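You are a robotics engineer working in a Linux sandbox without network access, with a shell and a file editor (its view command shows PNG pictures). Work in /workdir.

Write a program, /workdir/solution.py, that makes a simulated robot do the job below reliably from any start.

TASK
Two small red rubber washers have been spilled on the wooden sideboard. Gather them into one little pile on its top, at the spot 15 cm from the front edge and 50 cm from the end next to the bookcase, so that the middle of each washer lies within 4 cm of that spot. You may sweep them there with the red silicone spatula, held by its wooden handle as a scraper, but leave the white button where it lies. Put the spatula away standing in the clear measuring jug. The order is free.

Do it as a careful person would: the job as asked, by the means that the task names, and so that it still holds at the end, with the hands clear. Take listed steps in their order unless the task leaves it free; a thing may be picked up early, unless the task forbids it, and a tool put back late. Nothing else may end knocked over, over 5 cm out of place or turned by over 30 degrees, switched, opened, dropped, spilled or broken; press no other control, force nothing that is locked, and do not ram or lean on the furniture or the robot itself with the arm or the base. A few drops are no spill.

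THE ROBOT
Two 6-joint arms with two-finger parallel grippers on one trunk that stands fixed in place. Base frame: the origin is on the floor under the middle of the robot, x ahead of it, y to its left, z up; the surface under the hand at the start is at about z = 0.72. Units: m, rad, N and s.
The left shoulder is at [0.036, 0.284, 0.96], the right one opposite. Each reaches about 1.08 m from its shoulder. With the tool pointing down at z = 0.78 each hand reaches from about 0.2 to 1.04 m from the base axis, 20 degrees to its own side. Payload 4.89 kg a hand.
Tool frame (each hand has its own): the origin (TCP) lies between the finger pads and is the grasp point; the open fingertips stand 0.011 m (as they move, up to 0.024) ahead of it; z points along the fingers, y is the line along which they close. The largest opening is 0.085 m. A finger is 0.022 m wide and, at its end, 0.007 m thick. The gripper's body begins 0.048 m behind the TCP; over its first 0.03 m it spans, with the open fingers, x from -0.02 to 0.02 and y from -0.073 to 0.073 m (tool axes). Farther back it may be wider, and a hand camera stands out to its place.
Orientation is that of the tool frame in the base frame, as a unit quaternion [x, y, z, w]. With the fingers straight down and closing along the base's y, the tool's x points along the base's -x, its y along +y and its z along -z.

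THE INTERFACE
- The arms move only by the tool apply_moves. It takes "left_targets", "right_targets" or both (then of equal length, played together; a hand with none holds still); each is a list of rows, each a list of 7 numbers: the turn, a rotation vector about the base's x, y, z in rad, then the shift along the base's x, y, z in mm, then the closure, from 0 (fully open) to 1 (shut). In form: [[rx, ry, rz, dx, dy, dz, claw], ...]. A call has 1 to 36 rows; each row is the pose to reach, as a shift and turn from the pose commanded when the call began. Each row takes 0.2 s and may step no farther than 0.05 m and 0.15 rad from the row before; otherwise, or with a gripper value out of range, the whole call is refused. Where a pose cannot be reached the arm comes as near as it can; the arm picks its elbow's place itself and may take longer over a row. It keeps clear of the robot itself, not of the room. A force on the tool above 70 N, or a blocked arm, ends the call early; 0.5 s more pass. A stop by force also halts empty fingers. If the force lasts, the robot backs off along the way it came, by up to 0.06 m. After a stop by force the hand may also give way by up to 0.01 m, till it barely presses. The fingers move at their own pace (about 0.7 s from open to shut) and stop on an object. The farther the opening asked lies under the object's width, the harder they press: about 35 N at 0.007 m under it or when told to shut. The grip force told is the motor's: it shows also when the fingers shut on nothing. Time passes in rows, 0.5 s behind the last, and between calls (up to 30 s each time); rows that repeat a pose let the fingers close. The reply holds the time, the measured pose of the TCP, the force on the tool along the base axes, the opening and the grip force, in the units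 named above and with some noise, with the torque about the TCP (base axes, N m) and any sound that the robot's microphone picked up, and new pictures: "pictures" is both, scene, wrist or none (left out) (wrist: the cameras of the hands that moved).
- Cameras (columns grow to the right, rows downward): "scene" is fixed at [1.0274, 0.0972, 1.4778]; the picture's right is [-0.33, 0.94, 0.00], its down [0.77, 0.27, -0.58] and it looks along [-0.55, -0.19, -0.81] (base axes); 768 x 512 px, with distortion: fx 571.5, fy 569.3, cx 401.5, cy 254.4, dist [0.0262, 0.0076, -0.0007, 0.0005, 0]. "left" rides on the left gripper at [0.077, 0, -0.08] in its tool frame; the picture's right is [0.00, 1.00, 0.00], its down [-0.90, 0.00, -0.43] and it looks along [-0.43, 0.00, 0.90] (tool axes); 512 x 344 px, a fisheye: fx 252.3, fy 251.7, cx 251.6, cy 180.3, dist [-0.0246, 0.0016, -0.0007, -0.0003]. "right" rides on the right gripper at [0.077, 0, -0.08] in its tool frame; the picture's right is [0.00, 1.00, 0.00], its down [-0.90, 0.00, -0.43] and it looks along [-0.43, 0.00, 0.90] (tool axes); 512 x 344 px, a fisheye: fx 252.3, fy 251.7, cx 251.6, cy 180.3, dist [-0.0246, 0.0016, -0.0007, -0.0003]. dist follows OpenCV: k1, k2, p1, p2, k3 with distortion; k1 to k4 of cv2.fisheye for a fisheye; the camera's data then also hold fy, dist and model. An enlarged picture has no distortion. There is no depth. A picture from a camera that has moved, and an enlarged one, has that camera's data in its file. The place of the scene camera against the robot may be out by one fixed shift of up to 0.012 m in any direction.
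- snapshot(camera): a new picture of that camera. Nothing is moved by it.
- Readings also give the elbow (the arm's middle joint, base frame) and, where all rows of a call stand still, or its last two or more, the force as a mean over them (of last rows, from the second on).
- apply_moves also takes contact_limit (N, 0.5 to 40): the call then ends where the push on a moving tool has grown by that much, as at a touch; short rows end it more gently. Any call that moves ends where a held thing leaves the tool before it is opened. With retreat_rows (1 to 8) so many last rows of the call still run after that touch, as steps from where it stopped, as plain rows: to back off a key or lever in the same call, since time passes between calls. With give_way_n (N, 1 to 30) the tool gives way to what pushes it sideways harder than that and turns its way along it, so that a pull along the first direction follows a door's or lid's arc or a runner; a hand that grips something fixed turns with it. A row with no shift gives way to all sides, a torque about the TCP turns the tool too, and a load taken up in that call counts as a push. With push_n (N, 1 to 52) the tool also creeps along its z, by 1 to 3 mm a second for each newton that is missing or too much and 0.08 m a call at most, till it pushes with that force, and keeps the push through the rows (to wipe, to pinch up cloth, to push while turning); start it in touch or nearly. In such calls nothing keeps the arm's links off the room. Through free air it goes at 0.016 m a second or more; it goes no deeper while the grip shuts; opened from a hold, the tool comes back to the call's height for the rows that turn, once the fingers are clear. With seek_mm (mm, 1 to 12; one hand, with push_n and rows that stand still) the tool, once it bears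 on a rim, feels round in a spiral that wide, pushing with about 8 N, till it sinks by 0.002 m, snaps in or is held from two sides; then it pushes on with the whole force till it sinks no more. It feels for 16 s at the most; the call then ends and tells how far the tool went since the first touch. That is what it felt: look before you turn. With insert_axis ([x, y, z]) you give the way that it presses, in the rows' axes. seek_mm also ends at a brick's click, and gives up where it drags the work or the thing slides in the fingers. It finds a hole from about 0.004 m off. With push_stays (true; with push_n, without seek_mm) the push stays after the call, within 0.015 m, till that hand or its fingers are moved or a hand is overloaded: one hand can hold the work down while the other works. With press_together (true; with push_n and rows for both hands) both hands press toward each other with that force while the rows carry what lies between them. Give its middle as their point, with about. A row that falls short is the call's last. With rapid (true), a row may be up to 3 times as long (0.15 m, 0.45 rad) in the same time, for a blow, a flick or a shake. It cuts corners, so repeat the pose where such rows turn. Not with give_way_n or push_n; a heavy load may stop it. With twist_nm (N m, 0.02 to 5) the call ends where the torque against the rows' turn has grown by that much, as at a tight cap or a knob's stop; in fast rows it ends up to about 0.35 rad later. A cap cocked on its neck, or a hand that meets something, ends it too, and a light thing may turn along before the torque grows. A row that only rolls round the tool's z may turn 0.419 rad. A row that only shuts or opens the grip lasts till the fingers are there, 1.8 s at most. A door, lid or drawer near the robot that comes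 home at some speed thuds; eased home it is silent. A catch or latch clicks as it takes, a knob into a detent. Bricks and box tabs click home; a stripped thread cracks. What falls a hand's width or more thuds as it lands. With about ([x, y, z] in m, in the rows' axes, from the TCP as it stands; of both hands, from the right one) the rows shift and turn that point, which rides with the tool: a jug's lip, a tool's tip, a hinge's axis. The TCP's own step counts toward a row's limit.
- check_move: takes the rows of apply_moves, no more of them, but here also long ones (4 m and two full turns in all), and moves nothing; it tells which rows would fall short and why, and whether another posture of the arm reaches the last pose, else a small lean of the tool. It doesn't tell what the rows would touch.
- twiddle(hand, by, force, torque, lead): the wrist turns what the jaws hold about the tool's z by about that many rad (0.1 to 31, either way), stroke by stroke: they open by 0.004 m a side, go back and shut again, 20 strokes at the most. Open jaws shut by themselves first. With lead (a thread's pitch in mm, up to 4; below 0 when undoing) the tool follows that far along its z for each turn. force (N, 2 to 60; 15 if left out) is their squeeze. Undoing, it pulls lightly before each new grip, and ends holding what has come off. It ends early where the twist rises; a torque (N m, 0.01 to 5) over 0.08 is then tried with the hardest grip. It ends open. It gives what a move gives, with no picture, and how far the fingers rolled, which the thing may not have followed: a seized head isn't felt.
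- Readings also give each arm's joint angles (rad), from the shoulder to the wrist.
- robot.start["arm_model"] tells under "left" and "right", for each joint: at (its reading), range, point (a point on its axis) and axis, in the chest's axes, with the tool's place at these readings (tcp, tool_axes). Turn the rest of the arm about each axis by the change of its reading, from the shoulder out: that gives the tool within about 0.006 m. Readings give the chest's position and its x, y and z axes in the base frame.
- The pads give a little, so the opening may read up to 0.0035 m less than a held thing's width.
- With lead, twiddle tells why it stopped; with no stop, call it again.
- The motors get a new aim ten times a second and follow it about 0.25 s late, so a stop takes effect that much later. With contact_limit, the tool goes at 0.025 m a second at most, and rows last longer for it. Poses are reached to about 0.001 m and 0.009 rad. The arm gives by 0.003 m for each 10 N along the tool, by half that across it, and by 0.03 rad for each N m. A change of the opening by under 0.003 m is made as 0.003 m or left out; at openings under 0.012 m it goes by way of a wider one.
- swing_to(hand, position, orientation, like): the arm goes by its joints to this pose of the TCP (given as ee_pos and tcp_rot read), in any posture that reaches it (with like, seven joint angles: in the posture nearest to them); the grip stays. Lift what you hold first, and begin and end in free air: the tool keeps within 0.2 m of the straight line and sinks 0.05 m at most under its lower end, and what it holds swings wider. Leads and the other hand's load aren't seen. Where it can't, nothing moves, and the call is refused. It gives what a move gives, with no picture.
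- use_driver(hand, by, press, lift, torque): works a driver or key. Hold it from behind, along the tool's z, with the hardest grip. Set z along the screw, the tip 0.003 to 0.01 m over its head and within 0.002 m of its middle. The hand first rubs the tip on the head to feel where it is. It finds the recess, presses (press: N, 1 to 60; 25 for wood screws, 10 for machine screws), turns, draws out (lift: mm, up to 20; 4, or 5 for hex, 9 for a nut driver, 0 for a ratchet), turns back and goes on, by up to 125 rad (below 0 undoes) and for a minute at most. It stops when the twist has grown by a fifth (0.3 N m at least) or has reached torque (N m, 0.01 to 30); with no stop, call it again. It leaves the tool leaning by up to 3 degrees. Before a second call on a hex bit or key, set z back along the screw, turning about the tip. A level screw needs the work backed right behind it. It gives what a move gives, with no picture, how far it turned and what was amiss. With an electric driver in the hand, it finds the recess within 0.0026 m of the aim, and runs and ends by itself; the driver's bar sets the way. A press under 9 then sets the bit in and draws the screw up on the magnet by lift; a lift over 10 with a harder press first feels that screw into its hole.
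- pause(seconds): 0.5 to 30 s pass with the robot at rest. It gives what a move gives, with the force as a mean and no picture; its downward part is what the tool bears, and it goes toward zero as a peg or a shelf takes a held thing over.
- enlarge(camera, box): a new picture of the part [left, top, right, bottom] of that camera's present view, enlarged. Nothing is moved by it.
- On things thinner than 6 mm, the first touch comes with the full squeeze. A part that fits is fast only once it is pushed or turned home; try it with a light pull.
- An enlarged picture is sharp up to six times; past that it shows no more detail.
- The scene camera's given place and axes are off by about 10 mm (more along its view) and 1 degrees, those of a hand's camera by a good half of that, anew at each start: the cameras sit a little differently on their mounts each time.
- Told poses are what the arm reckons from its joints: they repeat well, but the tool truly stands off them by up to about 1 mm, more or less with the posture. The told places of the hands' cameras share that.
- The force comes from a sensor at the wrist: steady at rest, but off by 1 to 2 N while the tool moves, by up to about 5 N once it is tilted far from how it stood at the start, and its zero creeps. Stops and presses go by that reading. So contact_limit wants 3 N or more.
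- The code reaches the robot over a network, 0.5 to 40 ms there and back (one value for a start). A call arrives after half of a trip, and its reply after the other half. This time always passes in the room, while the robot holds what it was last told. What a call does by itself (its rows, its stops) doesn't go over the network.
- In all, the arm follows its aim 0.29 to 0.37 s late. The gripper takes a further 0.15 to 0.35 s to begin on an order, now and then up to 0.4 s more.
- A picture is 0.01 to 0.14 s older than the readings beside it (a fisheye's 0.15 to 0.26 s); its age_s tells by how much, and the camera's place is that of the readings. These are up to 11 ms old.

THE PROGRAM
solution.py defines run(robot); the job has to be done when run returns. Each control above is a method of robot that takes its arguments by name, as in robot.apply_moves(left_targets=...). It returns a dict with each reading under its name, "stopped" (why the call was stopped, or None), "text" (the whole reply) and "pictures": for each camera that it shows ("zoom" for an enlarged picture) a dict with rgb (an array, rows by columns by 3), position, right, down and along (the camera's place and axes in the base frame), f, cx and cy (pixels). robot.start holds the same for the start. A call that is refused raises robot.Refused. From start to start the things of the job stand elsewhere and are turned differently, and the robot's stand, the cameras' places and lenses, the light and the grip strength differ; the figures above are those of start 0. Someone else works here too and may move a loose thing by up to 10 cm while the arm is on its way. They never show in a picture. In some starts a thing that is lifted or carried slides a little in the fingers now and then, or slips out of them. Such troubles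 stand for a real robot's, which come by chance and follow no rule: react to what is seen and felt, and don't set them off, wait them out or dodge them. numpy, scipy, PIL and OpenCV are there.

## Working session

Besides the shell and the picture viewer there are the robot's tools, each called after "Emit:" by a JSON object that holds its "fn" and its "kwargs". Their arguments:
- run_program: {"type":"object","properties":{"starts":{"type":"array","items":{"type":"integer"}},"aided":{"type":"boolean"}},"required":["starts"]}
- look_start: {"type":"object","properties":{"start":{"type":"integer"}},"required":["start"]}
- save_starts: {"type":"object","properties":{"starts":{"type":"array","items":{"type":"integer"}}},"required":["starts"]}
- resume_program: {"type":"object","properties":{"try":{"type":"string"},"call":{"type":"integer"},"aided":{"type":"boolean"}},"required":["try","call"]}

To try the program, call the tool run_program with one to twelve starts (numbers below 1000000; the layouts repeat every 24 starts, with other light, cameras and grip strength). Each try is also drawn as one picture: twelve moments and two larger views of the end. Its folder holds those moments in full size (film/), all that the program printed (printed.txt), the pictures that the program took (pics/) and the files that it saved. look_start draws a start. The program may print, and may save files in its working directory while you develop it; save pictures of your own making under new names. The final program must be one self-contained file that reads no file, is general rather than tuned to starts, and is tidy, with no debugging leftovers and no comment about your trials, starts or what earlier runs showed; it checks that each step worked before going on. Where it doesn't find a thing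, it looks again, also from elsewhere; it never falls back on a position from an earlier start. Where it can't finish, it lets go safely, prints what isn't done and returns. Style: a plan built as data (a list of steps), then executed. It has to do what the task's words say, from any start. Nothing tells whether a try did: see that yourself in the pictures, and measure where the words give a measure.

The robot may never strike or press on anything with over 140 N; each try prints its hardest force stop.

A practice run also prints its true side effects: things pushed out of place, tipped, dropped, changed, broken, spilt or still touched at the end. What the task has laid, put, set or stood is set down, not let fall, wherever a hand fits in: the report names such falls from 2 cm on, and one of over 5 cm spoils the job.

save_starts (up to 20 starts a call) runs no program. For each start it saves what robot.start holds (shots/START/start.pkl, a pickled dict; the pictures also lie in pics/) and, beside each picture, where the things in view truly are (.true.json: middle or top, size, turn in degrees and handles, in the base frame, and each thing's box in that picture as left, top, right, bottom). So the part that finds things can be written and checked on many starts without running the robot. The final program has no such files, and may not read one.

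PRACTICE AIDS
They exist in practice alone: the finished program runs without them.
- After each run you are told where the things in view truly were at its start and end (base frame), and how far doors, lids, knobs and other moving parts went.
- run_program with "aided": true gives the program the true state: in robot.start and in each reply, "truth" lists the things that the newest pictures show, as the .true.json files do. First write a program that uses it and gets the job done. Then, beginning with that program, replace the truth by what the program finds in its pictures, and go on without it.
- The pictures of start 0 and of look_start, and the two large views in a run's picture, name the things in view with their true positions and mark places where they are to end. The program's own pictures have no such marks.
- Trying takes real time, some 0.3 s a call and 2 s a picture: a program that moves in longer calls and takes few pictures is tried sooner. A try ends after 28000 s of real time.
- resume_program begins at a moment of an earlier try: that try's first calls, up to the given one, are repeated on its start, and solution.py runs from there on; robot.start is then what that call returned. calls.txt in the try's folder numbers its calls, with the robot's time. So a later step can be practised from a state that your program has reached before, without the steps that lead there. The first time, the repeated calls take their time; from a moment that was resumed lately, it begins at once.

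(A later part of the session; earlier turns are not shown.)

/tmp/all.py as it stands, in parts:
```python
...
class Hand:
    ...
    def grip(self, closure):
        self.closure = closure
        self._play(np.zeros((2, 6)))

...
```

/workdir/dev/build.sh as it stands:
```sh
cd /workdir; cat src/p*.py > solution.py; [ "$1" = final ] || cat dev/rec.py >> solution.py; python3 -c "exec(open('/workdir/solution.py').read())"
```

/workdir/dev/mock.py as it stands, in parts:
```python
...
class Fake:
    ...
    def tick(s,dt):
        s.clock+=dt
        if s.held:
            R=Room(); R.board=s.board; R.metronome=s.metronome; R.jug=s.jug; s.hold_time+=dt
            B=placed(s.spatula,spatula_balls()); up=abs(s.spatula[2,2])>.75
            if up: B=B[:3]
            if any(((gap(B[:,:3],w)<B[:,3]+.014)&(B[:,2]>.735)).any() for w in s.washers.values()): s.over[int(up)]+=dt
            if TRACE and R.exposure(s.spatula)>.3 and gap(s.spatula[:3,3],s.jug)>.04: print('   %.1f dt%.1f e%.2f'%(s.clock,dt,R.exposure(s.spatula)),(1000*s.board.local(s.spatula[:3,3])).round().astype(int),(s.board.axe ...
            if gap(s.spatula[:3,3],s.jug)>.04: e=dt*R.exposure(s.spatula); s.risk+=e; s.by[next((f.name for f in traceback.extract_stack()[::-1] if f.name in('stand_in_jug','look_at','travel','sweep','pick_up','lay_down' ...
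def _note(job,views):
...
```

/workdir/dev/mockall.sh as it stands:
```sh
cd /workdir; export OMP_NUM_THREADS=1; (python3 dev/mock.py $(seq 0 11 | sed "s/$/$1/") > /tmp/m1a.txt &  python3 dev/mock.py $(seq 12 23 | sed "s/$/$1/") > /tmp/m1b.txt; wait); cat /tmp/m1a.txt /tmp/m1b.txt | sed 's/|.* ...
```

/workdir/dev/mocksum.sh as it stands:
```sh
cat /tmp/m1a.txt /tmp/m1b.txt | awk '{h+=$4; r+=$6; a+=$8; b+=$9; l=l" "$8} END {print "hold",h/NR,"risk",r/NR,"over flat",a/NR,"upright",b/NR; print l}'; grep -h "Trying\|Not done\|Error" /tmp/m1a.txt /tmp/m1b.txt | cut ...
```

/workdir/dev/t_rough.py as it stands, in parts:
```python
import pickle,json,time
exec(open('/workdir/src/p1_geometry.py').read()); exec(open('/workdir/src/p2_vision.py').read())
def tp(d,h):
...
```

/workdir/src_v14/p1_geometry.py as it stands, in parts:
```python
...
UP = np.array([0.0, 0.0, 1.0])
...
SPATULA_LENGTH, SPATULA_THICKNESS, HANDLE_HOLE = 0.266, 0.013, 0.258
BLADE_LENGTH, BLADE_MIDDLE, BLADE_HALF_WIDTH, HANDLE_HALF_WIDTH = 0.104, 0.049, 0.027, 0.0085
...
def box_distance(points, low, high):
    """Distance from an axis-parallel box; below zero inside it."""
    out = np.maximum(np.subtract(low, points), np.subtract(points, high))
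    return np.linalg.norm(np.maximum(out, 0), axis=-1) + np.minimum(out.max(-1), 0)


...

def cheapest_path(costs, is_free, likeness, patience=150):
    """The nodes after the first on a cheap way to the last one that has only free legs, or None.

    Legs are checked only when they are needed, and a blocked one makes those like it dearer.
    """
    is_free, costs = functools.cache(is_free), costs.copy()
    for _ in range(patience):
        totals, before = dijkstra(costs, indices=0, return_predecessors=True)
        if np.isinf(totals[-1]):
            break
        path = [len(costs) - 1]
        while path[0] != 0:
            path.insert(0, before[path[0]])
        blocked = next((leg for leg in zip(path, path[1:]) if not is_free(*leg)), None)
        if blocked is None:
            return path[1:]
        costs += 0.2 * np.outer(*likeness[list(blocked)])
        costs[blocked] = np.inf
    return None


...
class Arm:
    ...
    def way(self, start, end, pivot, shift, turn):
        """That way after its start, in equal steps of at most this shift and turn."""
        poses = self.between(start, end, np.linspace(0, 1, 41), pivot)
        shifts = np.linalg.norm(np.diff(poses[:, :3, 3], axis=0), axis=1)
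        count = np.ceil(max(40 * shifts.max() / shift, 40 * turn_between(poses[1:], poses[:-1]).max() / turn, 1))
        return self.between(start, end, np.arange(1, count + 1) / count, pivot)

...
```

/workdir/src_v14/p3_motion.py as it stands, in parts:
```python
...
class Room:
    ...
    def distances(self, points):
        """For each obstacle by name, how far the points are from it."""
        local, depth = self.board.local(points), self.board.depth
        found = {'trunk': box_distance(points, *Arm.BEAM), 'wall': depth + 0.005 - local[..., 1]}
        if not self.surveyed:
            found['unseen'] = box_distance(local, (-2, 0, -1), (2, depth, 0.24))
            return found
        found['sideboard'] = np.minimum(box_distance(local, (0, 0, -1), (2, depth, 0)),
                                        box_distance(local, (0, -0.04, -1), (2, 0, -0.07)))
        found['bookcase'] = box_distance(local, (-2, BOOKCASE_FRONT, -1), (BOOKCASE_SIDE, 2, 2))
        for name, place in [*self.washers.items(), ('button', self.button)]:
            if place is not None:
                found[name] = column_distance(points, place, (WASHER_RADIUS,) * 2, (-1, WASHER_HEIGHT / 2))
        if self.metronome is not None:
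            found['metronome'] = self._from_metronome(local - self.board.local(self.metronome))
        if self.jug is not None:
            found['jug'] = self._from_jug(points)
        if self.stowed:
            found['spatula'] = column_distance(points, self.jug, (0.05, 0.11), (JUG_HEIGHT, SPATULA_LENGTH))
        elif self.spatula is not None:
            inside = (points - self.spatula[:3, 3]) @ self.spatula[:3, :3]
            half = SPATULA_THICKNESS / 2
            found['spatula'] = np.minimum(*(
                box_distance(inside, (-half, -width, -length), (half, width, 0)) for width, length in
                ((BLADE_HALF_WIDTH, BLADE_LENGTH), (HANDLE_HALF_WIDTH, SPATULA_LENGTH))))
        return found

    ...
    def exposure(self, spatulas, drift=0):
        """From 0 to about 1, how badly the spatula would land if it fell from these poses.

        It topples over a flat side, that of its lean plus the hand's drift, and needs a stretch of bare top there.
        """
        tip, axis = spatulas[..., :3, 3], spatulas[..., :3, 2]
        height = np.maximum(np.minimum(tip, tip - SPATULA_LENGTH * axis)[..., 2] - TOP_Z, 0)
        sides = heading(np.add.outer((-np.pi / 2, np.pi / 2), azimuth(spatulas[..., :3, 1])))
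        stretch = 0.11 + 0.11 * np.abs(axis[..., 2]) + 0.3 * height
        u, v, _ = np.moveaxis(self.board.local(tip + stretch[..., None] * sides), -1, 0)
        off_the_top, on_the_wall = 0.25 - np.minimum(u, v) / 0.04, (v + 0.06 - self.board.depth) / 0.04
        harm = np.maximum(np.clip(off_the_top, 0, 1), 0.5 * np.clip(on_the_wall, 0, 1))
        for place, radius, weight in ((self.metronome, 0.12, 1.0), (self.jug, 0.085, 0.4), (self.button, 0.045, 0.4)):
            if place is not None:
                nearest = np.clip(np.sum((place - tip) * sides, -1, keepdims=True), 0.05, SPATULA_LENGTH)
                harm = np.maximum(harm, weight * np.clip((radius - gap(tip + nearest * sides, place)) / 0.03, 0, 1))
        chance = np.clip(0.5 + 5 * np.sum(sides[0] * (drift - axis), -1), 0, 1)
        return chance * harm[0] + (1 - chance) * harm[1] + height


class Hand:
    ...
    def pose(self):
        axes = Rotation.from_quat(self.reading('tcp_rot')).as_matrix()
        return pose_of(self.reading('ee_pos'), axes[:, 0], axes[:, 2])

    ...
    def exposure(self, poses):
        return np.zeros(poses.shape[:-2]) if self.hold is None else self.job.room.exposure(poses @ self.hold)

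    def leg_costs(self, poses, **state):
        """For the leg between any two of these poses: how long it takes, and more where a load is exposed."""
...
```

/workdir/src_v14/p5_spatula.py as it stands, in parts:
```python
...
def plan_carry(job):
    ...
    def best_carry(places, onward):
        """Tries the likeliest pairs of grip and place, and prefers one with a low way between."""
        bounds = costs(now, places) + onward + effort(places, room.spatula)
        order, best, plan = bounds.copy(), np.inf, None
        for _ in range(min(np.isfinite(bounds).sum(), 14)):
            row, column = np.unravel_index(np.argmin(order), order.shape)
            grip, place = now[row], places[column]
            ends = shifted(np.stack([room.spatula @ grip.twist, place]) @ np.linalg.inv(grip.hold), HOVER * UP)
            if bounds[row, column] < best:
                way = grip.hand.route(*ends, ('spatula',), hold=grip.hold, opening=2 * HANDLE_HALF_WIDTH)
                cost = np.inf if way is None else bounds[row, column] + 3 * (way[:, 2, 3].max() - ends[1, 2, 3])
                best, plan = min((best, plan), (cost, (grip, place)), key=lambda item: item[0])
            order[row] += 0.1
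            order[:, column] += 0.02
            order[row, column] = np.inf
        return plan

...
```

```bash
cd /workdir && python3 - <<'E'
import sys; sys.path.insert(0,'dev')
def sub(p,old,new):
    s=open(p).read(); assert s.count(old)==1,(p,old,s.count(old)); open(p,'w').write(s.replace(old,new))
sub('src/p1_geometry.py','''def cheapest_path(''','''def spatula_distance(points, spatula):
    """Distance from the blade and the handle of a spatula at this pose."""
    inside = np.einsum('...i,...ij->...j', points - spatula[..., :3, 3], spatula[..., :3, :3])
    half, parts = SPATULA_THICKNESS / 2, ((BLADE_HALF_WIDTH, BLADE_LENGTH), (HANDLE_HALF_WIDTH, SPATULA_LENGTH))
    return np.minimum(*(box_distance(inside, (-half, -width, -length), (half, width, 0)) for width, length in parts))


def cheapest_path(''')
sub('src/p3_motion.py','''            inside = (points - self.spatula[:3, 3]) @ self.spatula[:3, :3]
            half = SPATULA_THICKNESS / 2
            found['spatula'] = np.minimum(*(
                box_distance(inside, (-half, -width, -length), (half, width, 0)) for width, length in
                ((BLADE_HALF_WIDTH, BLADE_LENGTH), (HANDLE_HALF_WIDTH, SPATULA_LENGTH))))
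''','''            found['spatula'] = spatula_distance(points, self.spatula)
''')
sub('src/p3_motion.py','''        It topples over a flat side, that of its lean plus the hand's drift, and needs a stretch of bare top there.
''','''        It flicks away a washer that it drops on. Then it topples over a flat side, that of its lean
        plus the hand's drift, and needs a stretch of bare top there.
''')
sub('src/p3_motion.py','''        chance = np.clip(0.5 + 5''','''        for washer in self.washers.values():
            beneath = np.clip((0.04 - spatula_distance(washer + height[..., None] * UP, spatulas)) / 0.028, 0, 1)
            harm = np.maximum(harm, 0.4 * beneath * np.minimum(height / 0.015, 1))
        chance = np.clip(0.5 + 5''')
E
sh dev/mockall.sh >/dev/null; sh dev/mocksum.sh
```

```text
hold 160.792 risk 3.50417 over flat 0.620833 upright 0.741667
 1.0 1.4 0.0 0.0 0.4 0.0 0.4 0.4 0.0 0.0 0.0 1.0 0.0 0.0 5.1 0.0 2.8 1.0 0.4 0.0 0.6 0.0 0.0 0.4
```

```bash
cd /workdir && python3 - <<'E'
p='dev/mock.py'
s=open(p).read()
s=s.replace("e=dt*R.exposure(s.spatula); s.risk+=e","e=dt*(R.exposure(s.spatula)-max(min(s.spatula[2,3],s.spatula[2,3]-.266*s.spatula[2,2])-.72,0)); s.risk+=e")
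open(p,'w').write(s)
E
cp src/p3_motion.py /tmp/p3.py
for w in 0 0.1 0.2 0.4; do sed "s/0.4 \* beneath/$w * beneath/" /tmp/p3.py > src/p3_motion.py; echo w=$w; sh dev/mockall.sh >/dev/null; sh dev/mocksum.sh; done; cp /tmp/p3.py src/p3_motion.py
```

```text
w=0
hold 155.583 risk 0.841667 over flat 1.2 upright 3.6125
 1.4 1.2 0.0 0.0 0.4 0.0 0.4 7.7 0.0 0.0 0.0 0.8 0.8 0.0 7.9 0.0 2.8 3.4 0.6 0.0 0.6 0.0 0.0 0.8
w=0.1
hold 156.833 risk 0.954167 over flat 0.966667 upright 1.95
 1.4 1.4 0.0 0.0 0.4 0.0 0.4 7.7 0.0 0.0 0.0 1.0 0.0 0.0 5.1 0.0 2.8 1.2 0.6 0.0 0.4 0.0 0.0 0.8
w=0.2
hold 158.542 risk 1.03333 over flat 0.95 upright 1.17917
 1.4 1.4 0.0 0.0 0.4 0.0 0.4 7.7 0.0 0.0 0.0 1.0 0.0 0.0 5.1 0.0 2.8 1.0 0.4 0.0 0.4 0.0 0.0 0.8
w=0.4
hold 160.667 risk 1.1375 over flat 0.620833 upright 0.741667
 1.0 1.4 0.0 0.0 0.4 0.0 0.4 0.4 0.0 0.0 0.0 1.0 0.0 0.0 5.1 0.0 2.8 1.0 0.4 0.0 0.6 0.0 0.0 0.4
```

```bash
cd /workdir && python3 - <<'E'
def sub(p,old,new):
    s=open(p).read(); assert s.count(old)==1,(p,old,s.count(old)); open(p,'w').write(s.replace(old,new))
sub('src/p3_motion.py','''            harm = np.maximum(harm, 0.4 * beneath * np.minimum(height / 0.015, 1))
''','''            harm = np.maximum(harm, beneath * (0.6 - 0.5 * np.abs(axis[..., 2])) * np.minimum(height / 0.015, 1))
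''')
E
sh dev/mockall.sh >/dev/null; sh dev/mocksum.sh
cp src/p5_spatula.py /tmp/p5.py
python3 - <<'E'
def sub(p,old,new):
    s=open(p).read(); assert s.count(old)==1,(p,old,s.count(old)); open(p,'w').write(s.replace(old,new))
sub('/workdir/src/p5_spatula.py','''                cost = np.inf if way is None else bounds[row, column] + 3 * (way[:, 2, 3].max() - ends[1, 2, 3])
''','''                toil = np.inf if way is None else grip.hand.leg_costs(np.vstack([ends[:1], way]), hold=grip.hold).trace(1)
                cost = bounds[row, column] + 0.15 * toil
''')
E
sh dev/mockall.sh >/dev/null; sh dev/mocksum.sh; cat /tmp/m1a.txt /tmp/m1b.txt | cut -c1-150
```

```text
hold 157.333 risk 0.929167 over flat 0.483333 upright 1.85417
 1.0 1.4 0.0 0.0 0.4 0.0 0.4 0.4 0.0 0.0 0.0 0.0 0.0 0.0 2.8 0.0 2.8 1.0 0.4 0.0 0.6 0.0 0.0 0.4
hold 156.25 risk 0.958333 over flat 0.316667 upright 1.85417
 1.0 0.0 0.0 0.0 0.4 0.0 0.0 0.2 0.0 0.0 0.0 0.0 0.0 0.0 2.8 0.0 1.0 1.0 0.2 0.0 0.2 0.0 0.0 0.8
0 199s hold 111 risk 0.4 over 1.0 2.0  cpu 14| r:a90,L0.122  laid [0.25 0.14] -36 l:a27,L0.222 -6b -6b jug | [13, 12] 
1 237s hold 155 risk 1.7 over 0.0 1.8 trav1.6 cpu 8| r:a-75,L0.122  laid [0.49 0.18] -9 l:a27,L0.222 -6b -6f -6b jug | [12, 16] 
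2 255s hold 175 risk 0.7 over 0.0 1.0 trav0.6 cpu 5| r:a-90,L0.122  laid [0.44 0.18] -9 l:a27,L0.222 -6f -6b -6f -6f jug | [8, 16] 
3 290s hold 214 risk 0.2 over 0.0 1.2  cpu 6| l:a-90,L0.123  laid [0.62 0.18] -0 l:a27,L0.222 -6b -6f -6f -6b jug | [15, 15] 
4 237s hold 156 risk 0.3 over 0.4 1.0  cpu 4| r:a90,L0.122  laid [0.57 0.18] -0 l:a27,L0.222 -6b -6f -6b jug | [19, 12] 
5 277s hold 201 risk 0.4 over 0.0 1.6  cpu 6| l:a-90,L0.123  laid [0.65 0.18] -0 l:a27,L0.222 -6b -6f -6b jug | [16, 13] 
6 194s hold 124 risk 0.7 over 0.0 1.5 travJ0.7 cpu 4| l:a128,L0.123  laid [0.55 0.16] -27 l:a27,L0.222 -6b -6b jug | [17, 12] 
7 193s hold 101 risk 0.6 over 0.2 1.8 trav0.5 cpu 17| r:a-75,L0.124  laid [0.55 0.18] -0 l:a27,L0.222 -6b -6b jug | [16, 13] 
8 199s hold 126 risk 0.2 over 0.0 1.2  cpu 7| l:a120,L0.123  laid [0.66 0.17] -18 l:a27,L0.222 -6b -6b jug | [8, 16] 
9 209s hold 139 risk 0.5 over 0.0 1.6  cpu 6| l:a120,L0.123  laid [0.6  0.18] -0 l:a27,L0.222 -6b -6f -6f jug | [15, 13] 
10 192s hold 110 risk 0.4 over 0.0 1.8  cpu 3| tw-11 r:a128,L0.122  laid [0.64 0.18] -9 l:a27,L0.222 -6b -6b jug | [16, 8] 
11 185s hold 100 risk 5.4 over 0.0 0.4 swee4.8 cpu 6| r:a-60,L0.147  laid [0.75 0.18] -0 l:a27,L0.222 -6b -6f jug | [18, 16] 
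12 218s hold 149 risk 0.1 over 0.0 2.3  cpu 4| l:a90,L0.122  laid [0.58 0.18] -0 l:a27,L0.222 -6b -6f -6f -6f jug | [16, 17] 
13 283s hold 212 risk 1.1 over 0.0 1.2 swee0.8 cpu 6| l:a90,L0.123  laid [0.58 0.18] -0 l:a27,L0.222 -6b -6f -6f* -6f jug | [17, 19] 
14 271s hold 197 risk 1.2 over 2.8 1.6 travJ1.0 cpu 11| l:a120,L0.123  laid [0.57 0.18] -0 l:a27,L0.222 -6f -6b -6f -6f jug | [17, 15] 
15 239s hold 166 risk 0.4 over 0.0 3.4  cpu 4| l:a90,L0.123  laid [0.63 0.18] -0 l:a27,L0.222 -6b -6f -6b jug | [14, 10] 
16 219s hold 135 risk 1.5 over 1.0 2.8 trav0.6 travJ0.9 cpu 8| r:a-60,L0.123  laid [0.6  0.18] -0 l:a27,L0.222 -6b -6b -6f jug | [16, 12] 
17 223s hold 147 risk 0.9 over 1.0 1.0 trav0.9 cpu 5| l:a-75,L0.123  laid [0.65 0.18] -0 l:a27,L0.222 -6b -6f -6b jug | [16, 14] 
18 257s hold 175 risk 0.3 over 0.2 2.2  cpu 5| r:a-105,L0.122  laid [0.55 0.18] -0 l:a27,L0.222 -6f -6b -6f -6b jug | [16, 12] 
19 243s hold 173 risk 0.2 over 0.0 3.2  cpu 4| l:a75,L0.123  laid [0.8  0.18] -0 l:a27,L0.222 -6b -6f -6f -6b jug | [16, 15] 
20 237s hold 157 risk 1.2 over 0.2 2.1 trav0.5 travJ0.7 cpu 4| r:a-90,L0.122  laid [0.44 0.18] -9 l:a27,L0.222 -6b -6f -6f jug | [15, 13] 
21 205s hold 136 risk 0.5 over 0.0 1.0  cpu 4| l:a90,L0.122  laid [0.66 0.17] -18 l:a27,L0.223 -6f -6f jug | [16, 12] 
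22 305s hold 223 risk 1.7 over 0.0 5.2 trav1.1 travJ0.6 cpu 7| r:a-75,L0.123  laid [0.7  0.18] -0 l:a27,L0.222 -6b -6f* -6f -6f jug | [15, 15] 
23 234s hold 168 risk 2.4 over 0.8 1.6 trav1.2 travJ1.1 cpu 5| l:a75,L0.123  laid [0.45 0.18] -0 l:a27,L0.222 -6b -6f -6f -6b jug | [12, 13] 
```

```bash
cd /workdir && cmp solution.py /tmp/final_v14.py && echo "solution = v14 final"; cp src_v14/p5_spatula.py src/p5_spatula.py; diff -r src_v14 src; awk 'length>120 {print FILENAME": "FNR": "length}' src/*
```

```text
solution = v14 final
diff -r src_v14/p1_geometry.py src/p1_geometry.py
128a129,135
> def spatula_distance(points, spatula):
>     """Distance from the blade and the handle of a spatula at this pose."""
>     inside = np.einsum('...i,...ij->...j', points - spatula[..., :3, 3], spatula[..., :3, :3])
>     half, parts = SPATULA_THICKNESS / 2, ((BLADE_HALF_WIDTH, BLADE_LENGTH), (HANDLE_HALF_WIDTH, SPATULA_LENGTH))
>     return np.minimum(*(box_distance(inside, (-half, -width, -length), (half, width, 0)) for width, length in parts))
> 
> 
diff -r src_v14/p3_motion.py src/p3_motion.py
38,42c38
<             inside = (points - self.spatula[:3, 3]) @ self.spatula[:3, :3]
<             half = SPATULA_THICKNESS / 2
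<             found['spatula'] = np.minimum(*(
<                 box_distance(inside, (-half, -width, -length), (half, width, 0)) for width, length in
<                 ((BLADE_HALF_WIDTH, BLADE_LENGTH), (HANDLE_HALF_WIDTH, SPATULA_LENGTH))))
---
>             found['spatula'] = spatula_distance(points, self.spatula)
73c69,70
<         It topples over a flat side, that of its lean plus the hand's drift, and needs a stretch of bare top there.
---
>         It flicks away a washer that it drops on. Then it topples over a flat side, that of its lean
>         plus the hand's drift, and needs a stretch of bare top there.
85a83,85
>         for washer in self.washers.values():
>             beneath = np.clip((0.04 - spatula_distance(washer + height[..., None] * UP, spatulas)) / 0.028, 0, 1)
>             harm = np.maximum(harm, beneath * (0.6 - 0.5 * np.abs(axis[..., 2])) * np.minimum(height / 0.015, 1))
```

```bash
cd /workdir && sh dev/mockall.sh >/dev/null; sh dev/mocksum.sh; FUZZ=1 sh dev/mockall.sh ":2" >/dev/null; sh dev/mocksum.sh; sh dev/mockall.sh ":3" >/dev/null; sh dev/mocksum.sh
```

```text
hold 157.25 risk 0.929167 over flat 0.483333 upright 1.85417
 1.0 1.4 0.0 0.0 0.4 0.0 0.4 0.4 0.0 0.0 0.0 0.0 0.0 0.0 2.8 0.0 2.8 1.0 0.4 0.0 0.6 0.0 0.0 0.4
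hold 173.583 risk 2.96667 over flat 0.583333 upright 7.10833
 1.0 1.2 0.0 0.8 0.4 0.6 0.4 0.4 0.0 0.0 0.0 0.8 0.0 0.2 3.0 0.0 1.8 1.0 0.4 0.0 0.4 0.0 1.0 0.6
3:2 357s hold 267 risk 2.5 over 0.8 8.2 travJ2.0 lookJ0.5 cpu 8| l:a90,L0.124  laid [0.57 0.18] 0 l:a27,L0.223 -6b -6b -6f -6f* -6f -6f  laid [1.04 0.17] 18 l:a27,L0.221 jug | [12, 13] {'Trying to stand the spatula in the jug: this hold gives no way 
10:2 261s hold 155 risk 3.5 over 0.0 4.2 trav1.5 swee1.8 cpu 3| tw-11 r:a128,L0.123  laid [0.64 0.18] -9 l:a27,L0.223 -6b -6f -6f  laid [0.87 0.17] 18 l:a27,L0.223 jug | [17, 8] {'Trying to stand the spatula in the jug: this hold gives no way into th
hold 145.458 risk 1.49167 over flat 0.229167 upright 1.2
 0.4 0.6 0.0 0.0 0.2 0.0 0.6 0.4 0.0 0.0 0.0 0.0 0.0 0.0 0.0 0.0 2.5 0.0 0.6 0.0 0.2 0.0 0.0 0.0
```

```bash
cd /workdir && rm -rf src_v15 && cp -r src src_v15 && sh dev/build.sh final && cp solution.py /tmp/final_v15.py && wc -l solution.py
```

```text
1765 solution.py
```

Emit:
{"fn": "run_program", "kwargs": {"starts": [216,217,218,219,220,221,222,223,224,225,226,227]}}

```text
start 216: the program ran to its end; ended at 213 s after 123 calls; force stops 0; side effects: none; picture: runs/047_start216/film.png
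truly, at the start (base frame, m): tap washer middle [0.567, -0.197, 0.722], turned -36.0 degrees; teak sideboard top top [0.971, 0.019, 0.72], turned -135.0 degrees; tap washer middle [0.639, -0.115, 0.722], turned -48.0 degrees; silicone spatula middle [0.798, -0.167, 0.726], turned -122.0 degrees; water jug top [0.73, -0.022, 0.724], turned 47.0 degrees; metronome rod middle [0.486, -0.373, 0.855], turned to 0.0 degrees (shut -32.0, open 32.0); metronome middle [0.53, -0.417, 0.825], turned -135.0 degrees; coat button middle [0.682, -0.378, 0.722], turned 45.0 degrees; measuring jug middle [0.74, -0.011, 0.792], turned 47.0 degrees; metronome catch middle [0.481, -0.368, 0.782], slid to 0.0 (shut 0.0, open 0.04); top teak sideboard drawer middle [0.551, -0.306, 0.597], slid to 0.0 (shut 0.0, open 0.338)
truly, at the end (base frame, m): tap washer middle [0.699, -0.153, 0.722], turned -40.0 degrees; teak sideboard top top [0.971, 0.019, 0.72], turned -135.0 degrees; tap washer middle [0.717, -0.131, 0.722], turned -51.0 degrees; silicone spatula middle [0.765, -0.001, 0.844], turned -152.0 degrees; water jug top [0.73, -0.022, 0.724], turned 48.0 degrees; book middle [0.338, -0.687, 1.216], turned -135.0 degrees
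truly, parts that move: metronome rod turns from -32 (shut) to 32 (open) degrees: 0 at the start, 0 to 0 on the way, 0 at the end; metronome catch slides from 0 (shut) to 40 (open) mm: 0 at the start, 0 to 0 on the way, 0 at the end; top teak sideboard drawer slides from 0 (shut) to 338 (open) mm: 0 at the start, 0 to 0 on the way, 0 at the end; record player tone arm turns from 0 (shut) to 44 (open) degrees: 0 at the start, 0 to 0 on the way, 0 at the end; metronome key turns from 0 (shut) to 360 (open) degrees: 0 at the start, 0 to 0 on the way, 0 at the end; middle teak sideboard drawer slides from 0 (shut) to 338 (open) mm: 0 at the start, 0 to 0 on the way, 0 at the end; right teak sideboard door turns from 0 (shut) to 108 (open) degrees: 0 at the start, 0 to 0 on the way, 0 at the end
Done: the washers lie at the spot
Done: the spatula stands in the jug
Done: the hands are clear

start 217: the program ran to its end; ended at 225 s after 134 calls; force stops 0; side effects: none; picture: runs/047_start217/film.png
truly, at the start (base frame, m): tap washer middle [0.53, -0.251, 0.722], turned 99.0 degrees; teak sideboard top top [0.971, 0.019, 0.72], turned -135.0 degrees; tap washer middle [0.633, -0.163, 0.722], turned 151.0 degrees; silicone spatula middle [0.784, -0.199, 0.726], turned -150.0 degrees; water jug top [0.769, 0.005, 0.724], turned -125.0 degrees; metronome rod middle [0.486, -0.373, 0.855], turned to 0.0 degrees (shut -32.0, open 32.0); metronome middle [0.53, -0.417, 0.825], turned -135.0 degrees; metronome catch middle [0.481, -0.368, 0.782], slid to 0.0 (shut 0.0, open 0.04); metronome key middle [0.476, -0.471, 0.75], turned to 0.0 degrees (shut 0.0, open 360.0); coat button middle [0.645, -0.416, 0.722], turned 45.0 degrees; measuring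 jug middle [0.761, -0.006, 0.792], turned -125.0 degrees
truly, at the end (base frame, m): tap washer middle [0.696, -0.153, 0.722], turned 92.0 degrees; teak sideboard top top [0.971, 0.019, 0.72], turned -135.0 degrees; tap washer middle [0.72, -0.14, 0.722], turned 138.0 degrees; silicone spatula middle [0.735, -0.013, 0.843], turned 28.0 degrees; book middle [0.338, -0.687, 1.216], turned -135.0 degrees
truly, parts that move: metronome rod turns from -32 (shut) to 32 (open) degrees: 0 at the start, 0 to 0 on the way, 0 at the end; metronome catch slides from 0 (shut) to 40 (open) mm: 0 at the start, 0 to 0 on the way, 0 at the end; metronome key turns from 0 (shut) to 360 (open) degrees: 0 at the start, 0 to 0 on the way, 0 at the end; record player tone arm turns from 0 (shut) to 44 (open) degrees: 0 at the start, 0 to 0 on the way, 0 at the end; top teak sideboard drawer slides from 0 (shut) to 338 (open) mm: 0 at the start, 0 to 0 on the way, 0 at the end; middle teak sideboard drawer slides from 0 (shut) to 338 (open) mm: 0 at the start, 0 to 0 on the way, 0 at the end
Done: the washers lie at the spot
Done: the spatula stands in the jug
Done: the hands are clear

start 218: the program ran to its end; ended at 391 s after 233 calls; force stops 0; side effects: none; picture: runs/047_start218/film.png
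truly, at the start (base frame, m): tap washer middle [0.529, -0.255, 0.722], turned 114.0 degrees; teak sideboard top top [0.971, 0.019, 0.72], turned -135.0 degrees; tap washer middle [0.807, 0.046, 0.722], turned 88.0 degrees; silicone spatula middle [0.822, -0.18, 0.726], turned -123.0 degrees; water jug top [1.039, 0.155, 0.724], turned -86.0 degrees; metronome rod middle [0.486, -0.373, 0.855], turned to 0.0 degrees (shut -32.0, open 32.0); metronome middle [0.53, -0.417, 0.825], turned -135.0 degrees; coat button middle [0.696, -0.365, 0.722], turned 45.0 degrees; metronome catch middle [0.481, -0.368, 0.782], slid to 0.0 (shut 0.0, open 0.04); top teak sideboard drawer middle [0.551, -0.306, 0.597], slid to 0.0 (shut 0.0, open 0.338)
truly, at the end (base frame, m): tap washer middle [0.703, -0.163, 0.722], turned 124.0 degrees; teak sideboard top top [0.971, 0.019, 0.72], turned -135.0 degrees; tap washer middle [0.707, -0.124, 0.722], turned 99.0 degrees; silicone spatula middle [1.006, 0.138, 0.84], turned 30.0 degrees; book middle [0.338, -0.687, 1.216], turned -135.0 degrees
truly, parts that move: metronome rod turns from -32 (shut) to 32 (open) degrees: 0 at the start, 0 to 0 on the way, 0 at the end; metronome catch slides from 0 (shut) to 40 (open) mm: 0 at the start, 0 to 0 on the way, 0 at the end; top teak sideboard drawer slides from 0 (shut) to 338 (open) mm: 0 at the start, 0 to 0 on the way, 0 at the end; record player tone arm turns from 0 (shut) to 44 (open) degrees: 0 at the start, 0 to 0 on the way, 0 at the end; metronome key turns from 0 (shut) to 360 (open) degrees: 0 at the start, 0 to 0 on the way, 0 at the end; middle teak sideboard drawer slides from 0 (shut) to 338 (open) mm: 0 at the start, 0 to 0 on the way, 0 at the end; right teak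 sideboard door turns from 0 (shut) to 108 (open) degrees: 0 at the start, 0 to 0 on the way, 0 at the end
Trying to sweep the washers together at the spot: the spatula slipped out of the fingers.
Trying to take the spatula by its handle: the spatula slipped out of the fingers.
Trying to stand the spatula in the jug: the spatula slipped out of the fingers.
Trying to take the spatula by its handle: the spatula slipped out of the fingers.
Done: the washers lie at the spot
Done: the spatula stands in the jug
Done: the hands are clear

start 219: the program ran to its end; ended at 443 s after 269 calls; force stops 1, the hardest at 70 N; side effects: none; picture: runs/047_start219/film.png
truly, at the start (base frame, m): tap washer middle [0.364, -0.415, 0.722], turned -102.0 degrees; teak sideboard top top [0.971, 0.019, 0.72], turned -135.0 degrees; tap washer middle [0.626, -0.173, 0.722], turned -67.0 degrees; silicone spatula middle [0.737, -0.072, 0.726], turned 134.0 degrees; water jug top [1.051, 0.141, 0.724], turned -151.0 degrees; metronome rod middle [0.486, -0.373, 0.855], turned to 0.0 degrees (shut -32.0, open 32.0); metronome middle [0.53, -0.417, 0.825], turned -135.0 degrees; metronome catch middle [0.481, -0.368, 0.782], slid to 0.0 (shut 0.0, open 0.04); metronome key middle [0.476, -0.471, 0.75], turned to 0.0 degrees (shut 0.0, open 360.0); coat button middle [0.668, -0.393, 0.722], turned 45.0 degrees; book middle [0.364, -0.672, 1.221], turned -135.0 degrees; book middle [0.338, -0.687, 1.216], turned -135.0 degrees; top teak sideboard drawer middle [0.551, -0.306, 0.597], slid to 0.0 (shut 0.0, open 0.338)
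truly, at the end (base frame, m): tap washer middle [0.696, -0.153, 0.724], turned -93.0 degrees; teak sideboard top top [0.971, 0.019, 0.72], turned -135.0 degrees; tap washer middle [0.712, -0.142, 0.722], turned -66.0 degrees; silicone spatula middle [1.008, 0.132, 0.847], turned 15.0 degrees; book middle [0.364, -0.672, 1.221], turned -135.0 degrees; book middle [0.37, -0.679, 1.545], turned -135.0 degrees; book middle [0.338, -0.687, 1.216], turned -135.0 degrees
truly, parts that move: metronome rod turns from -32 (shut) to 32 (open) degrees: 0 at the start, 0 to 0 on the way, 0 at the end; metronome catch slides from 0 (shut) to 40 (open) mm: 0 at the start, 0 to 0 on the way, 0 at the end; metronome key turns from 0 (shut) to 360 (open) degrees: 0 at the start, 0 to 0 on the way, 0 at the end; top teak sideboard drawer slides from 0 (shut) to 338 (open) mm: 0 at the start, 0 to 0 on the way, 0 at the end; record player tone arm turns from 0 (shut) to 44 (open) degrees: 0 at the start, 0 to 0 on the way, 0 at the end; right teak sideboard door turns from 0 (shut) to 108 (open) degrees: 0 at the start, 0 to 0 on the way, 0 at the end; middle teak sideboard drawer slides from 0 (shut) to 338 (open) mm: 0 at the start, 0 to 0 on the way, 0 at the end
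Trying to stand the spatula in the jug: the spatula slipped out of the fingers.
Trying to stand the spatula in the jug: this hold gives no way into the jug, so the spatula is taken anew.
Trying to stand the spatula in the jug: the spatula slipped out of the fingers.
Done: the washers lie at the spot
Done: the spatula stands in the jug
Done: the hands are clear

start 220: the program ran to its end; ended at 311 s after 179 calls; force stops 0; side effects: none; picture: runs/047_start220/film.png
truly, at the start (base frame, m): tap washer middle [0.56, -0.209, 0.722], turned 129.0 degrees; teak sideboard top top [0.971, 0.019, 0.72], turned -135.0 degrees; tap washer middle [0.756, 0.015, 0.722], turned -46.0 degrees; silicone spatula middle [0.919, -0.095, 0.726], turned -166.0 degrees; water jug top [1.0, 0.229, 0.724], turned 86.0 degrees; metronome rod middle [0.486, -0.373, 0.855], turned to 0.0 degrees (shut -32.0, open 32.0); metronome middle [0.53, -0.417, 0.825], turned -135.0 degrees; metronome catch middle [0.481, -0.368, 0.782], slid to 0.0 (shut 0.0, open 0.04); coat button middle [0.803, -0.258, 0.722], turned 45.0 degrees; measuring jug middle [1.001, 0.243, 0.792], turned 86.0 degrees; top teak sideboard drawer middle [0.551, -0.306, 0.597], slid to 0.0 (shut 0.0, open 0.338)
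truly, at the end (base frame, m): tap washer middle [0.698, -0.159, 0.722], turned 141.0 degrees; teak sideboard top top [0.971, 0.019, 0.72], turned -135.0 degrees; tap washer middle [0.71, -0.13, 0.722], turned -57.0 degrees; silicone spatula middle [0.966, 0.208, 0.843], turned 33.0 degrees; water jug top [1.0, 0.229, 0.724], turned 86.0 degrees; book middle [0.338, -0.687, 1.216], turned -135.0 degrees
truly, parts that move: metronome rod turns from -32 (shut) to 32 (open) degrees: 0 at the start, 0 to 0 on the way, 0 at the end; metronome catch slides from 0 (shut) to 40 (open) mm: 0 at the start, 0 to 0 on the way, 0 at the end; top teak sideboard drawer slides from 0 (shut) to 338 (open) mm: 0 at the start, 0 to 0 on the way, 0 at the end; record player tone arm turns from 0 (shut) to 44 (open) degrees: 0 at the start, 0 to 0 on the way, 0 at the end; metronome key turns from 0 (shut) to 360 (open) degrees: 0 at the start, 0 to 0 on the way, 0 at the end; right teak sideboard door turns from 0 (shut) to 108 (open) degrees: 0 at the start, 0 to 0 on the way, 0 at the end; middle teak sideboard drawer slides from 0 (shut) to 338 (open) mm: 0 at the start, 0 to 0 on the way, 0 at the end
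Trying to sweep the washers together at the spot: the spatula slipped out of the fingers.
Trying to sweep the washers together at the spot: the blade did not find the top where it should be.
Done: the washers lie at the spot
Done: the spatula stands in the jug
Done: the hands are clear

start 221: the program ran to its end; ended at 270 s after 165 calls; force stops 0; side effects: none; picture: runs/047_start221/film.png
truly, at the start (base frame, m): tap washer middle [0.358, -0.393, 0.722], turned 2.0 degrees; teak sideboard top top [0.936, -0.016, 0.72], turned -135.0 degrees; tap washer middle [0.568, -0.187, 0.722], turned 105.0 degrees; silicone spatula middle [0.773, -0.107, 0.726], turned 113.0 degrees; water jug top [0.906, 0.023, 0.724], turned 106.0 degrees; metronome rod middle [0.451, -0.409, 0.855], turned to 0.0 degrees (shut -32.0, open 32.0); metronome middle [0.495, -0.453, 0.825], turned -135.0 degrees; metronome catch middle [0.445, -0.403, 0.782], slid to 0.0 (shut 0.0, open 0.04); coat button middle [0.625, -0.436, 0.722], turned 45.0 degrees; metronome key middle [0.441, -0.506, 0.75], turned to 0.0 degrees (shut 0.0, open 360.0); measuring jug middle [0.902, 0.037, 0.792], turned 106.0 degrees; top teak sideboard drawer middle [0.516, -0.341, 0.597], slid to 0.0 (shut 0.0, open 0.338)
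truly, at the end (base frame, m): tap washer middle [0.657, -0.186, 0.722], turned -30.0 degrees; teak sideboard top top [0.936, -0.016, 0.72], turned -135.0 degrees; tap washer middle [0.678, -0.17, 0.722], turned 124.0 degrees; silicone spatula middle [0.865, 0.022, 0.844], turned 5.0 degrees
truly, parts that move: metronome rod turns from -32 (shut) to 32 (open) degrees: 0 at the start, 0 to 0 on the way, 0 at the end; metronome catch slides from 0 (shut) to 40 (open) mm: 0 at the start, 0 to 0 on the way, 0 at the end; metronome key turns from 0 (shut) to 360 (open) degrees: 0 at the start, 0 to 0 on the way, 0 at the end; top teak sideboard drawer slides from 0 (shut) to 338 (open) mm: 0 at the start, 0 to 0 on the way, 0 at the end; record player tone arm turns from 0 (shut) to 44 (open) degrees: 0 at the start, 0 to 0 on the way, 0 at the end; right teak sideboard door turns from 0 (shut) to 108 (open) degrees: 0 at the start, 0 to 0 on the way, 0 at the end
Done: the washers lie at the spot
Done: the spatula stands in the jug
Done: the hands are clear

start 222: the program ran to its end; ended at 233 s after 129 calls; force stops 0; side effects: none; picture: runs/047_start222/film.png
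truly, at the start (base frame, m): tap washer middle [0.624, -0.161, 0.722], turned 22.0 degrees; teak sideboard top top [1.006, 0.054, 0.72], turned -135.0 degrees; tap washer middle [0.678, -0.098, 0.722], turned 41.0 degrees; silicone spatula middle [0.931, -0.086, 0.726], turned 106.0 degrees; water jug top [1.004, 0.171, 0.724], turned 102.0 degrees; metronome rod middle [0.522, -0.338, 0.855], turned to 0.0 degrees (shut -32.0, open 32.0); metronome catch middle [0.516, -0.332, 0.782], slid to 0.0 (shut 0.0, open 0.04); metronome middle [0.566, -0.382, 0.825], turned -135.0 degrees; metronome key middle [0.512, -0.436, 0.75], turned to 0.0 degrees (shut 0.0, open 360.0); coat button middle [0.738, -0.323, 0.722], turned 45.0 degrees; top teak sideboard drawer middle [0.587, -0.271, 0.597], slid to 0.0 (shut 0.0, open 0.338)
truly, at the end (base frame, m): tap washer middle [0.733, -0.119, 0.722], turned 22.0 degrees; teak sideboard top top [1.006, 0.054, 0.72], turned -135.0 degrees; tap washer middle [0.741, -0.097, 0.722], turned 40.0 degrees; silicone spatula middle [0.964, 0.161, 0.844], turned 15.0 degrees; water jug top [1.004, 0.171, 0.724], turned 102.0 degrees; book middle [0.374, -0.651, 1.216], turned -135.0 degrees; book middle [0.364, -0.675, 1.215], turned -135.0 degrees; book middle [0.346, -0.685, 1.219], turned -135.0 degrees
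truly, parts that move: metronome rod turns from -32 (shut) to 32 (open) degrees: 0 at the start, 0 to 0 on the way, 0 at the end; metronome catch slides from 0 (shut) to 40 (open) mm: 0 at the start, 0 to 0 on the way, 0 at the end; metronome key turns from 0 (shut) to 360 (open) degrees: 0 at the start, 0 to 0 on the way, 0 at the end; top teak sideboard drawer slides from 0 (shut) to 338 (open) mm: 0 at the start, 0 to 0 on the way, 0 at the end; record player tone arm turns from 0 (shut) to 44 (open) degrees: 0 at the start, 0 to 0 on the way, 0 at the end; right teak sideboard door turns from 0 (shut) to 108 (open) degrees: 0 at the start, 0 to 0 on the way, 0 at the end; middle teak sideboard drawer slides from 0 (shut) to 338 (open) mm: 0 at the start, 0 to 0 on the way, 0 at the end
Trying to sweep the washers together at the spot: the spatula slipped out of the fingers.
Done: the washers lie at the spot
Done: the spatula stands in the jug
Done: the hands are clear

start 223: the program ran to its end; ended at 212 s after 111 calls; force stops 0; side effects: none; picture: runs/047_start223/film.png
truly, at the start (base frame, m): tap washer middle [0.63, -0.131, 0.722], turned 75.0 degrees; tap washer middle [0.699, -0.082, 0.722], turned 163.0 degrees; silicone spatula middle [0.87, -0.096, 0.726], turned 39.0 degrees; water jug top [0.815, 0.097, 0.724], turned -65.0 degrees; metronome rod middle [0.522, -0.338, 0.855], turned to 0.0 degrees (shut -32.0, open 32.0); metronome catch middle [0.516, -0.332, 0.782], slid to 0.0 (shut 0.0, open 0.04); metronome middle [0.566, -0.382, 0.825], turned -135.0 degrees; measuring jug middle [0.821, 0.084, 0.792], turned -65.0 degrees; coat button middle [0.74, -0.32, 0.722], turned 45.0 degrees; metronome key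 middle [0.512, -0.436, 0.75], turned to 0.0 degrees (shut 0.0, open 360.0); top teak sideboard drawer middle [0.587, -0.271, 0.597], slid to 0.0 (shut 0.0, open 0.338)
truly, at the end (base frame, m): tap washer middle [0.74, -0.12, 0.722], turned 71.0 degrees; teak sideboard top top [1.006, 0.054, 0.72], turned -135.0 degrees; tap washer middle [0.758, -0.096, 0.722], turned 169.0 degrees; silicone spatula middle [0.845, 0.112, 0.843], turned -172.0 degrees; book middle [0.374, -0.651, 1.216], turned -135.0 degrees; book middle [0.364, -0.675, 1.215], turned -135.0 degrees; book middle [0.346, -0.685, 1.219], turned -135.0 degrees
truly, parts that move: metronome rod turns from -32 (shut) to 32 (open) degrees: 0 at the start, 0 to 0 on the way, 0 at the end; metronome catch slides from 0 (shut) to 40 (open) mm: 0 at the start, 0 to 0 on the way, 0 at the end; metronome key turns from 0 (shut) to 360 (open) degrees: 0 at the start, 0 to 0 on the way, 0 at the end; top teak sideboard drawer slides from 0 (shut) to 338 (open) mm: 0 at the start, 0 to 0 on the way, 0 at the end; middle teak sideboard drawer slides from 0 (shut) to 338 (open) mm: 0 at the start, 0 to 0 on the way, 0 at the end; right teak sideboard door turns from 0 (shut) to 108 (open) degrees: 0 at the start, 0 to 0 on the way, 0 at the end
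Done: the washers lie at the spot
Done: the spatula stands in the jug
Done: the hands are clear

start 224: the program ran to its end; ended at 358 s after 192 calls; force stops 0; side effects: none; picture: runs/047_start224/film.png
truly, at the start (base frame, m): tap washer middle [0.598, -0.163, 0.722], turned -91.0 degrees; teak sideboard top top [0.971, 0.019, 0.72], turned -135.0 degrees; tap washer middle [0.746, -0.043, 0.722], turned -69.0 degrees; silicone spatula middle [1.021, 0.037, 0.726], turned 152.0 degrees; water jug top [1.054, 0.223, 0.724], turned 129.0 degrees; coat button middle [0.784, -0.277, 0.722], turned 45.0 degrees; metronome rod middle [0.486, -0.373, 0.855], turned to 0.0 degrees (shut -32.0, open 32.0); metronome middle [0.53, -0.417, 0.825], turned -135.0 degrees; metronome catch middle [0.481, -0.368, 0.782], slid to 0.0 (shut 0.0, open 0.04); top teak sideboard drawer middle [0.551, -0.306, 0.597], slid to 0.0 (shut 0.0, open 0.338)
truly, at the end (base frame, m): tap washer middle [0.692, -0.153, 0.722], turned -95.0 degrees; teak sideboard top top [0.971, 0.019, 0.72], turned -135.0 degrees; tap washer middle [0.718, -0.132, 0.722], turned -95.0 degrees; silicone spatula middle [1.017, 0.203, 0.846], turned 33.0 degrees; water jug top [1.054, 0.223, 0.724], turned 129.0 degrees; book middle [0.338, -0.687, 1.216], turned -135.0 degrees
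truly, parts that move: metronome rod turns from -32 (shut) to 32 (open) degrees: 0 at the start, 0 to 0 on the way, 0 at the end; metronome catch slides from 0 (shut) to 40 (open) mm: 0 at the start, 0 to 0 on the way, 0 at the end; top teak sideboard drawer slides from 0 (shut) to 338 (open) mm: 0 at the start, 0 to 0 on the way, 0 at the end; record player tone arm turns from 0 (shut) to 44 (open) degrees: 0 at the start, 0 to 0 on the way, 0 at the end; right teak sideboard door turns from 0 (shut) to 108 (open) degrees: 0 at the start, 0 to 0 on the way, 0 at the end; record player platter turns from 0 (shut) to 360 (open) degrees: 0 at the start, 0 to 0 on the way, 0 at the end
Trying to take the spatula by its handle: the spatula slipped out of the fingers.
Trying to sweep the washers together at the spot: the spatula slipped out of the fingers.
Trying to stand the spatula in the jug: the spatula slipped out of the fingers.
Done: the washers lie at the spot
Done: the spatula stands in the jug
Done: the hands are clear

start 225: the program ran to its end; ended at 273 s after 138 calls; force stops 0; side effects: none; picture: runs/047_start225/film.png
truly, at the start (base frame, m): tap washer middle [0.568, -0.223, 0.722], turned -143.0 degrees; teak sideboard top top [0.971, 0.019, 0.72], turned -135.0 degrees; tap washer middle [0.661, -0.114, 0.722], turned -45.0 degrees; silicone spatula middle [0.89, -0.105, 0.726], turned 119.0 degrees; water jug top [1.058, 0.117, 0.724], turned -109.0 degrees; metronome rod middle [0.486, -0.373, 0.855], turned to 0.0 degrees (shut -32.0, open 32.0); metronome catch middle [0.481, -0.368, 0.782], slid to 0.0 (shut 0.0, open 0.04); metronome middle [0.53, -0.417, 0.825], turned -135.0 degrees; metronome key middle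 [0.476, -0.471, 0.75], turned to 0.0 degrees (shut 0.0, open 360.0); coat button middle [0.786, -0.275, 0.722], turned 45.0 degrees; top teak sideboard drawer middle [0.551, -0.306, 0.597], slid to 0.0 (shut 0.0, open 0.338)
truly, at the end (base frame, m): tap washer middle [0.7, -0.158, 0.722], turned -159.0 degrees; teak sideboard top top [0.971, 0.019, 0.72], turned -135.0 degrees; tap washer middle [0.699, -0.127, 0.722], turned -45.0 degrees; silicone spatula middle [1.017, 0.122, 0.845], turned -1.0 degrees; water jug top [1.058, 0.117, 0.724], turned -109.0 degrees; book middle [0.338, -0.687, 1.216], turned -135.0 degrees
truly, parts that move: metronome rod turns from -32 (shut) to 32 (open) degrees: 0 at the start, 0 to 0 on the way, 0 at the end; metronome catch slides from 0 (shut) to 40 (open) mm: 0 at the start, 0 to 0 on the way, 0 at the end; metronome key turns from 0 (shut) to 360 (open) degrees: 0 at the start, 0 to 0 on the way, 0 at the end; top teak sideboard drawer slides from 0 (shut) to 338 (open) mm: 0 at the start, 0 to 0 on the way, 0 at the end; record player tone arm turns from 0 (shut) to 44 (open) degrees: 0 at the start, 0 to 0 on the way, 0 at the end; right teak sideboard door turns from 0 (shut) to 108 (open) degrees: 0 at the start, 0 to 0 on the way, 0 at the end
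Done: the washers lie at the spot
Done: the spatula stands in the jug
Done: the hands are clear

start 226: the program ran to its end; ended at 234 s after 127 calls; force stops 0; side effects: none; picture: runs/047_start226/film.png
truly, at the start (base frame, m): tap washer middle [0.629, -0.149, 0.722], turned 45.0 degrees; teak sideboard top top [1.006, 0.054, 0.72], turned -135.0 degrees; tap washer middle [0.733, -0.059, 0.722], turned -97.0 degrees; silicone spatula middle [1.002, 0.004, 0.726], turned -122.0 degrees; metronome rod middle [0.522, -0.338, 0.855], turned to 0.0 degrees (shut -32.0, open 32.0); metronome catch middle [0.516, -0.332, 0.782], slid to 0.0 (shut 0.0, open 0.04); metronome middle [0.566, -0.382, 0.825], turned -135.0 degrees; metronome key middle [0.512, -0.436, 0.75], turned to 0.0 degrees (shut 0.0, open 360.0); coat button middle [0.827, -0.234, 0.722], turned 45.0 degrees; top teak sideboard drawer middle [0.587, -0.271, 0.597], slid to 0.0 (shut 0.0, open 0.338)
truly, at the end (base frame, m): tap washer middle [0.728, -0.117, 0.722], turned 50.0 degrees; teak sideboard top top [1.006, 0.054, 0.72], turned -135.0 degrees; tap washer middle [0.747, -0.103, 0.722], turned -100.0 degrees; silicone spatula middle [1.031, 0.28, 0.844], turned 21.0 degrees; book middle [0.374, -0.651, 1.216], turned -135.0 degrees; book middle [0.364, -0.675, 1.215], turned -135.0 degrees; book middle [0.346, -0.685, 1.219], turned -135.0 degrees
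truly, parts that move: metronome rod turns from -32 (shut) to 32 (open) degrees: 0 at the start, 0 to 0 on the way, 0 at the end; metronome catch slides from 0 (shut) to 40 (open) mm: 0 at the start, 0 to 0 on the way, 0 at the end; metronome key turns from 0 (shut) to 360 (open) degrees: 0 at the start, 0 to 0 on the way, 0 at the end; top teak sideboard drawer slides from 0 (shut) to 338 (open) mm: 0 at the start, 0 to 0 on the way, 0 at the end; record player tone arm turns from 0 (shut) to 44 (open) degrees: 0 at the start, 0 to 0 on the way, 0 at the end; right teak sideboard door turns from 0 (shut) to 108 (open) degrees: 0 at the start, 0 to 0 on the way, 0 at the end; record player platter turns from 0 (shut) to 360 (open) degrees: 0 at the start, 0 to 0 on the way, 0 at the end
Trying to sweep the washers together at the spot: the spatula slipped out of the fingers.
Done: the washers lie at the spot
Done: the spatula stands in the jug
Done: the hands are clear

start 227: the program ran to its end; ended at 180 s after 101 calls; force stops 0; side effects: none; picture: runs/047_start227/film.png
truly, at the start (base frame, m): tap washer middle [0.624, -0.18, 0.722], turned 98.0 degrees; teak sideboard top top [0.971, 0.019, 0.72], turned -135.0 degrees; tap washer middle [0.756, -0.059, 0.722], turned 1.0 degrees; silicone spatula middle [0.977, 0.044, 0.726], turned 47.0 degrees; water jug top [0.97, 0.233, 0.724], turned 55.0 degrees; metronome rod middle [0.486, -0.373, 0.855], turned to 0.0 degrees (shut -32.0, open 32.0); metronome middle [0.53, -0.417, 0.825], turned -135.0 degrees; metronome catch middle [0.481, -0.368, 0.782], slid to 0.0 (shut 0.0, open 0.04); coat button middle [0.778, -0.283, 0.722], turned 45.0 degrees; top teak sideboard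 drawer middle [0.551, -0.306, 0.597], slid to 0.0 (shut 0.0, open 0.338)
truly, at the end (base frame, m): tap washer middle [0.694, -0.16, 0.722], turned 91.0 degrees; teak sideboard top top [0.971, 0.019, 0.72], turned -135.0 degrees; tap washer middle [0.708, -0.127, 0.722], turned -5.0 degrees; silicone spatula middle [0.941, 0.199, 0.841], turned 47.0 degrees; water jug top [0.97, 0.233, 0.724], turned 55.0 degrees; book middle [0.338, -0.687, 1.216], turned -135.0 degrees
truly, parts that move: metronome rod turns from -32 (shut) to 32 (open) degrees: 0 at the start, 0 to 0 on the way, 0 at the end; metronome catch slides from 0 (shut) to 40 (open) mm: 0 at the start, 0 to 0 on the way, 0 at the end; top teak sideboard drawer slides from 0 (shut) to 338 (open) mm: 0 at the start, 0 to 0 on the way, 0 at the end; record player tone arm turns from 0 (shut) to 44 (open) degrees: 0 at the start, 0 to 0 on the way, 0 at the end; right teak sideboard door turns from 0 (shut) to 108 (open) degrees: 0 at the start, 0 to 0 on the way, 0 at the end
Done: the washers lie at the spot
Done: the spatula stands in the jug
Done: the hands are clear
```

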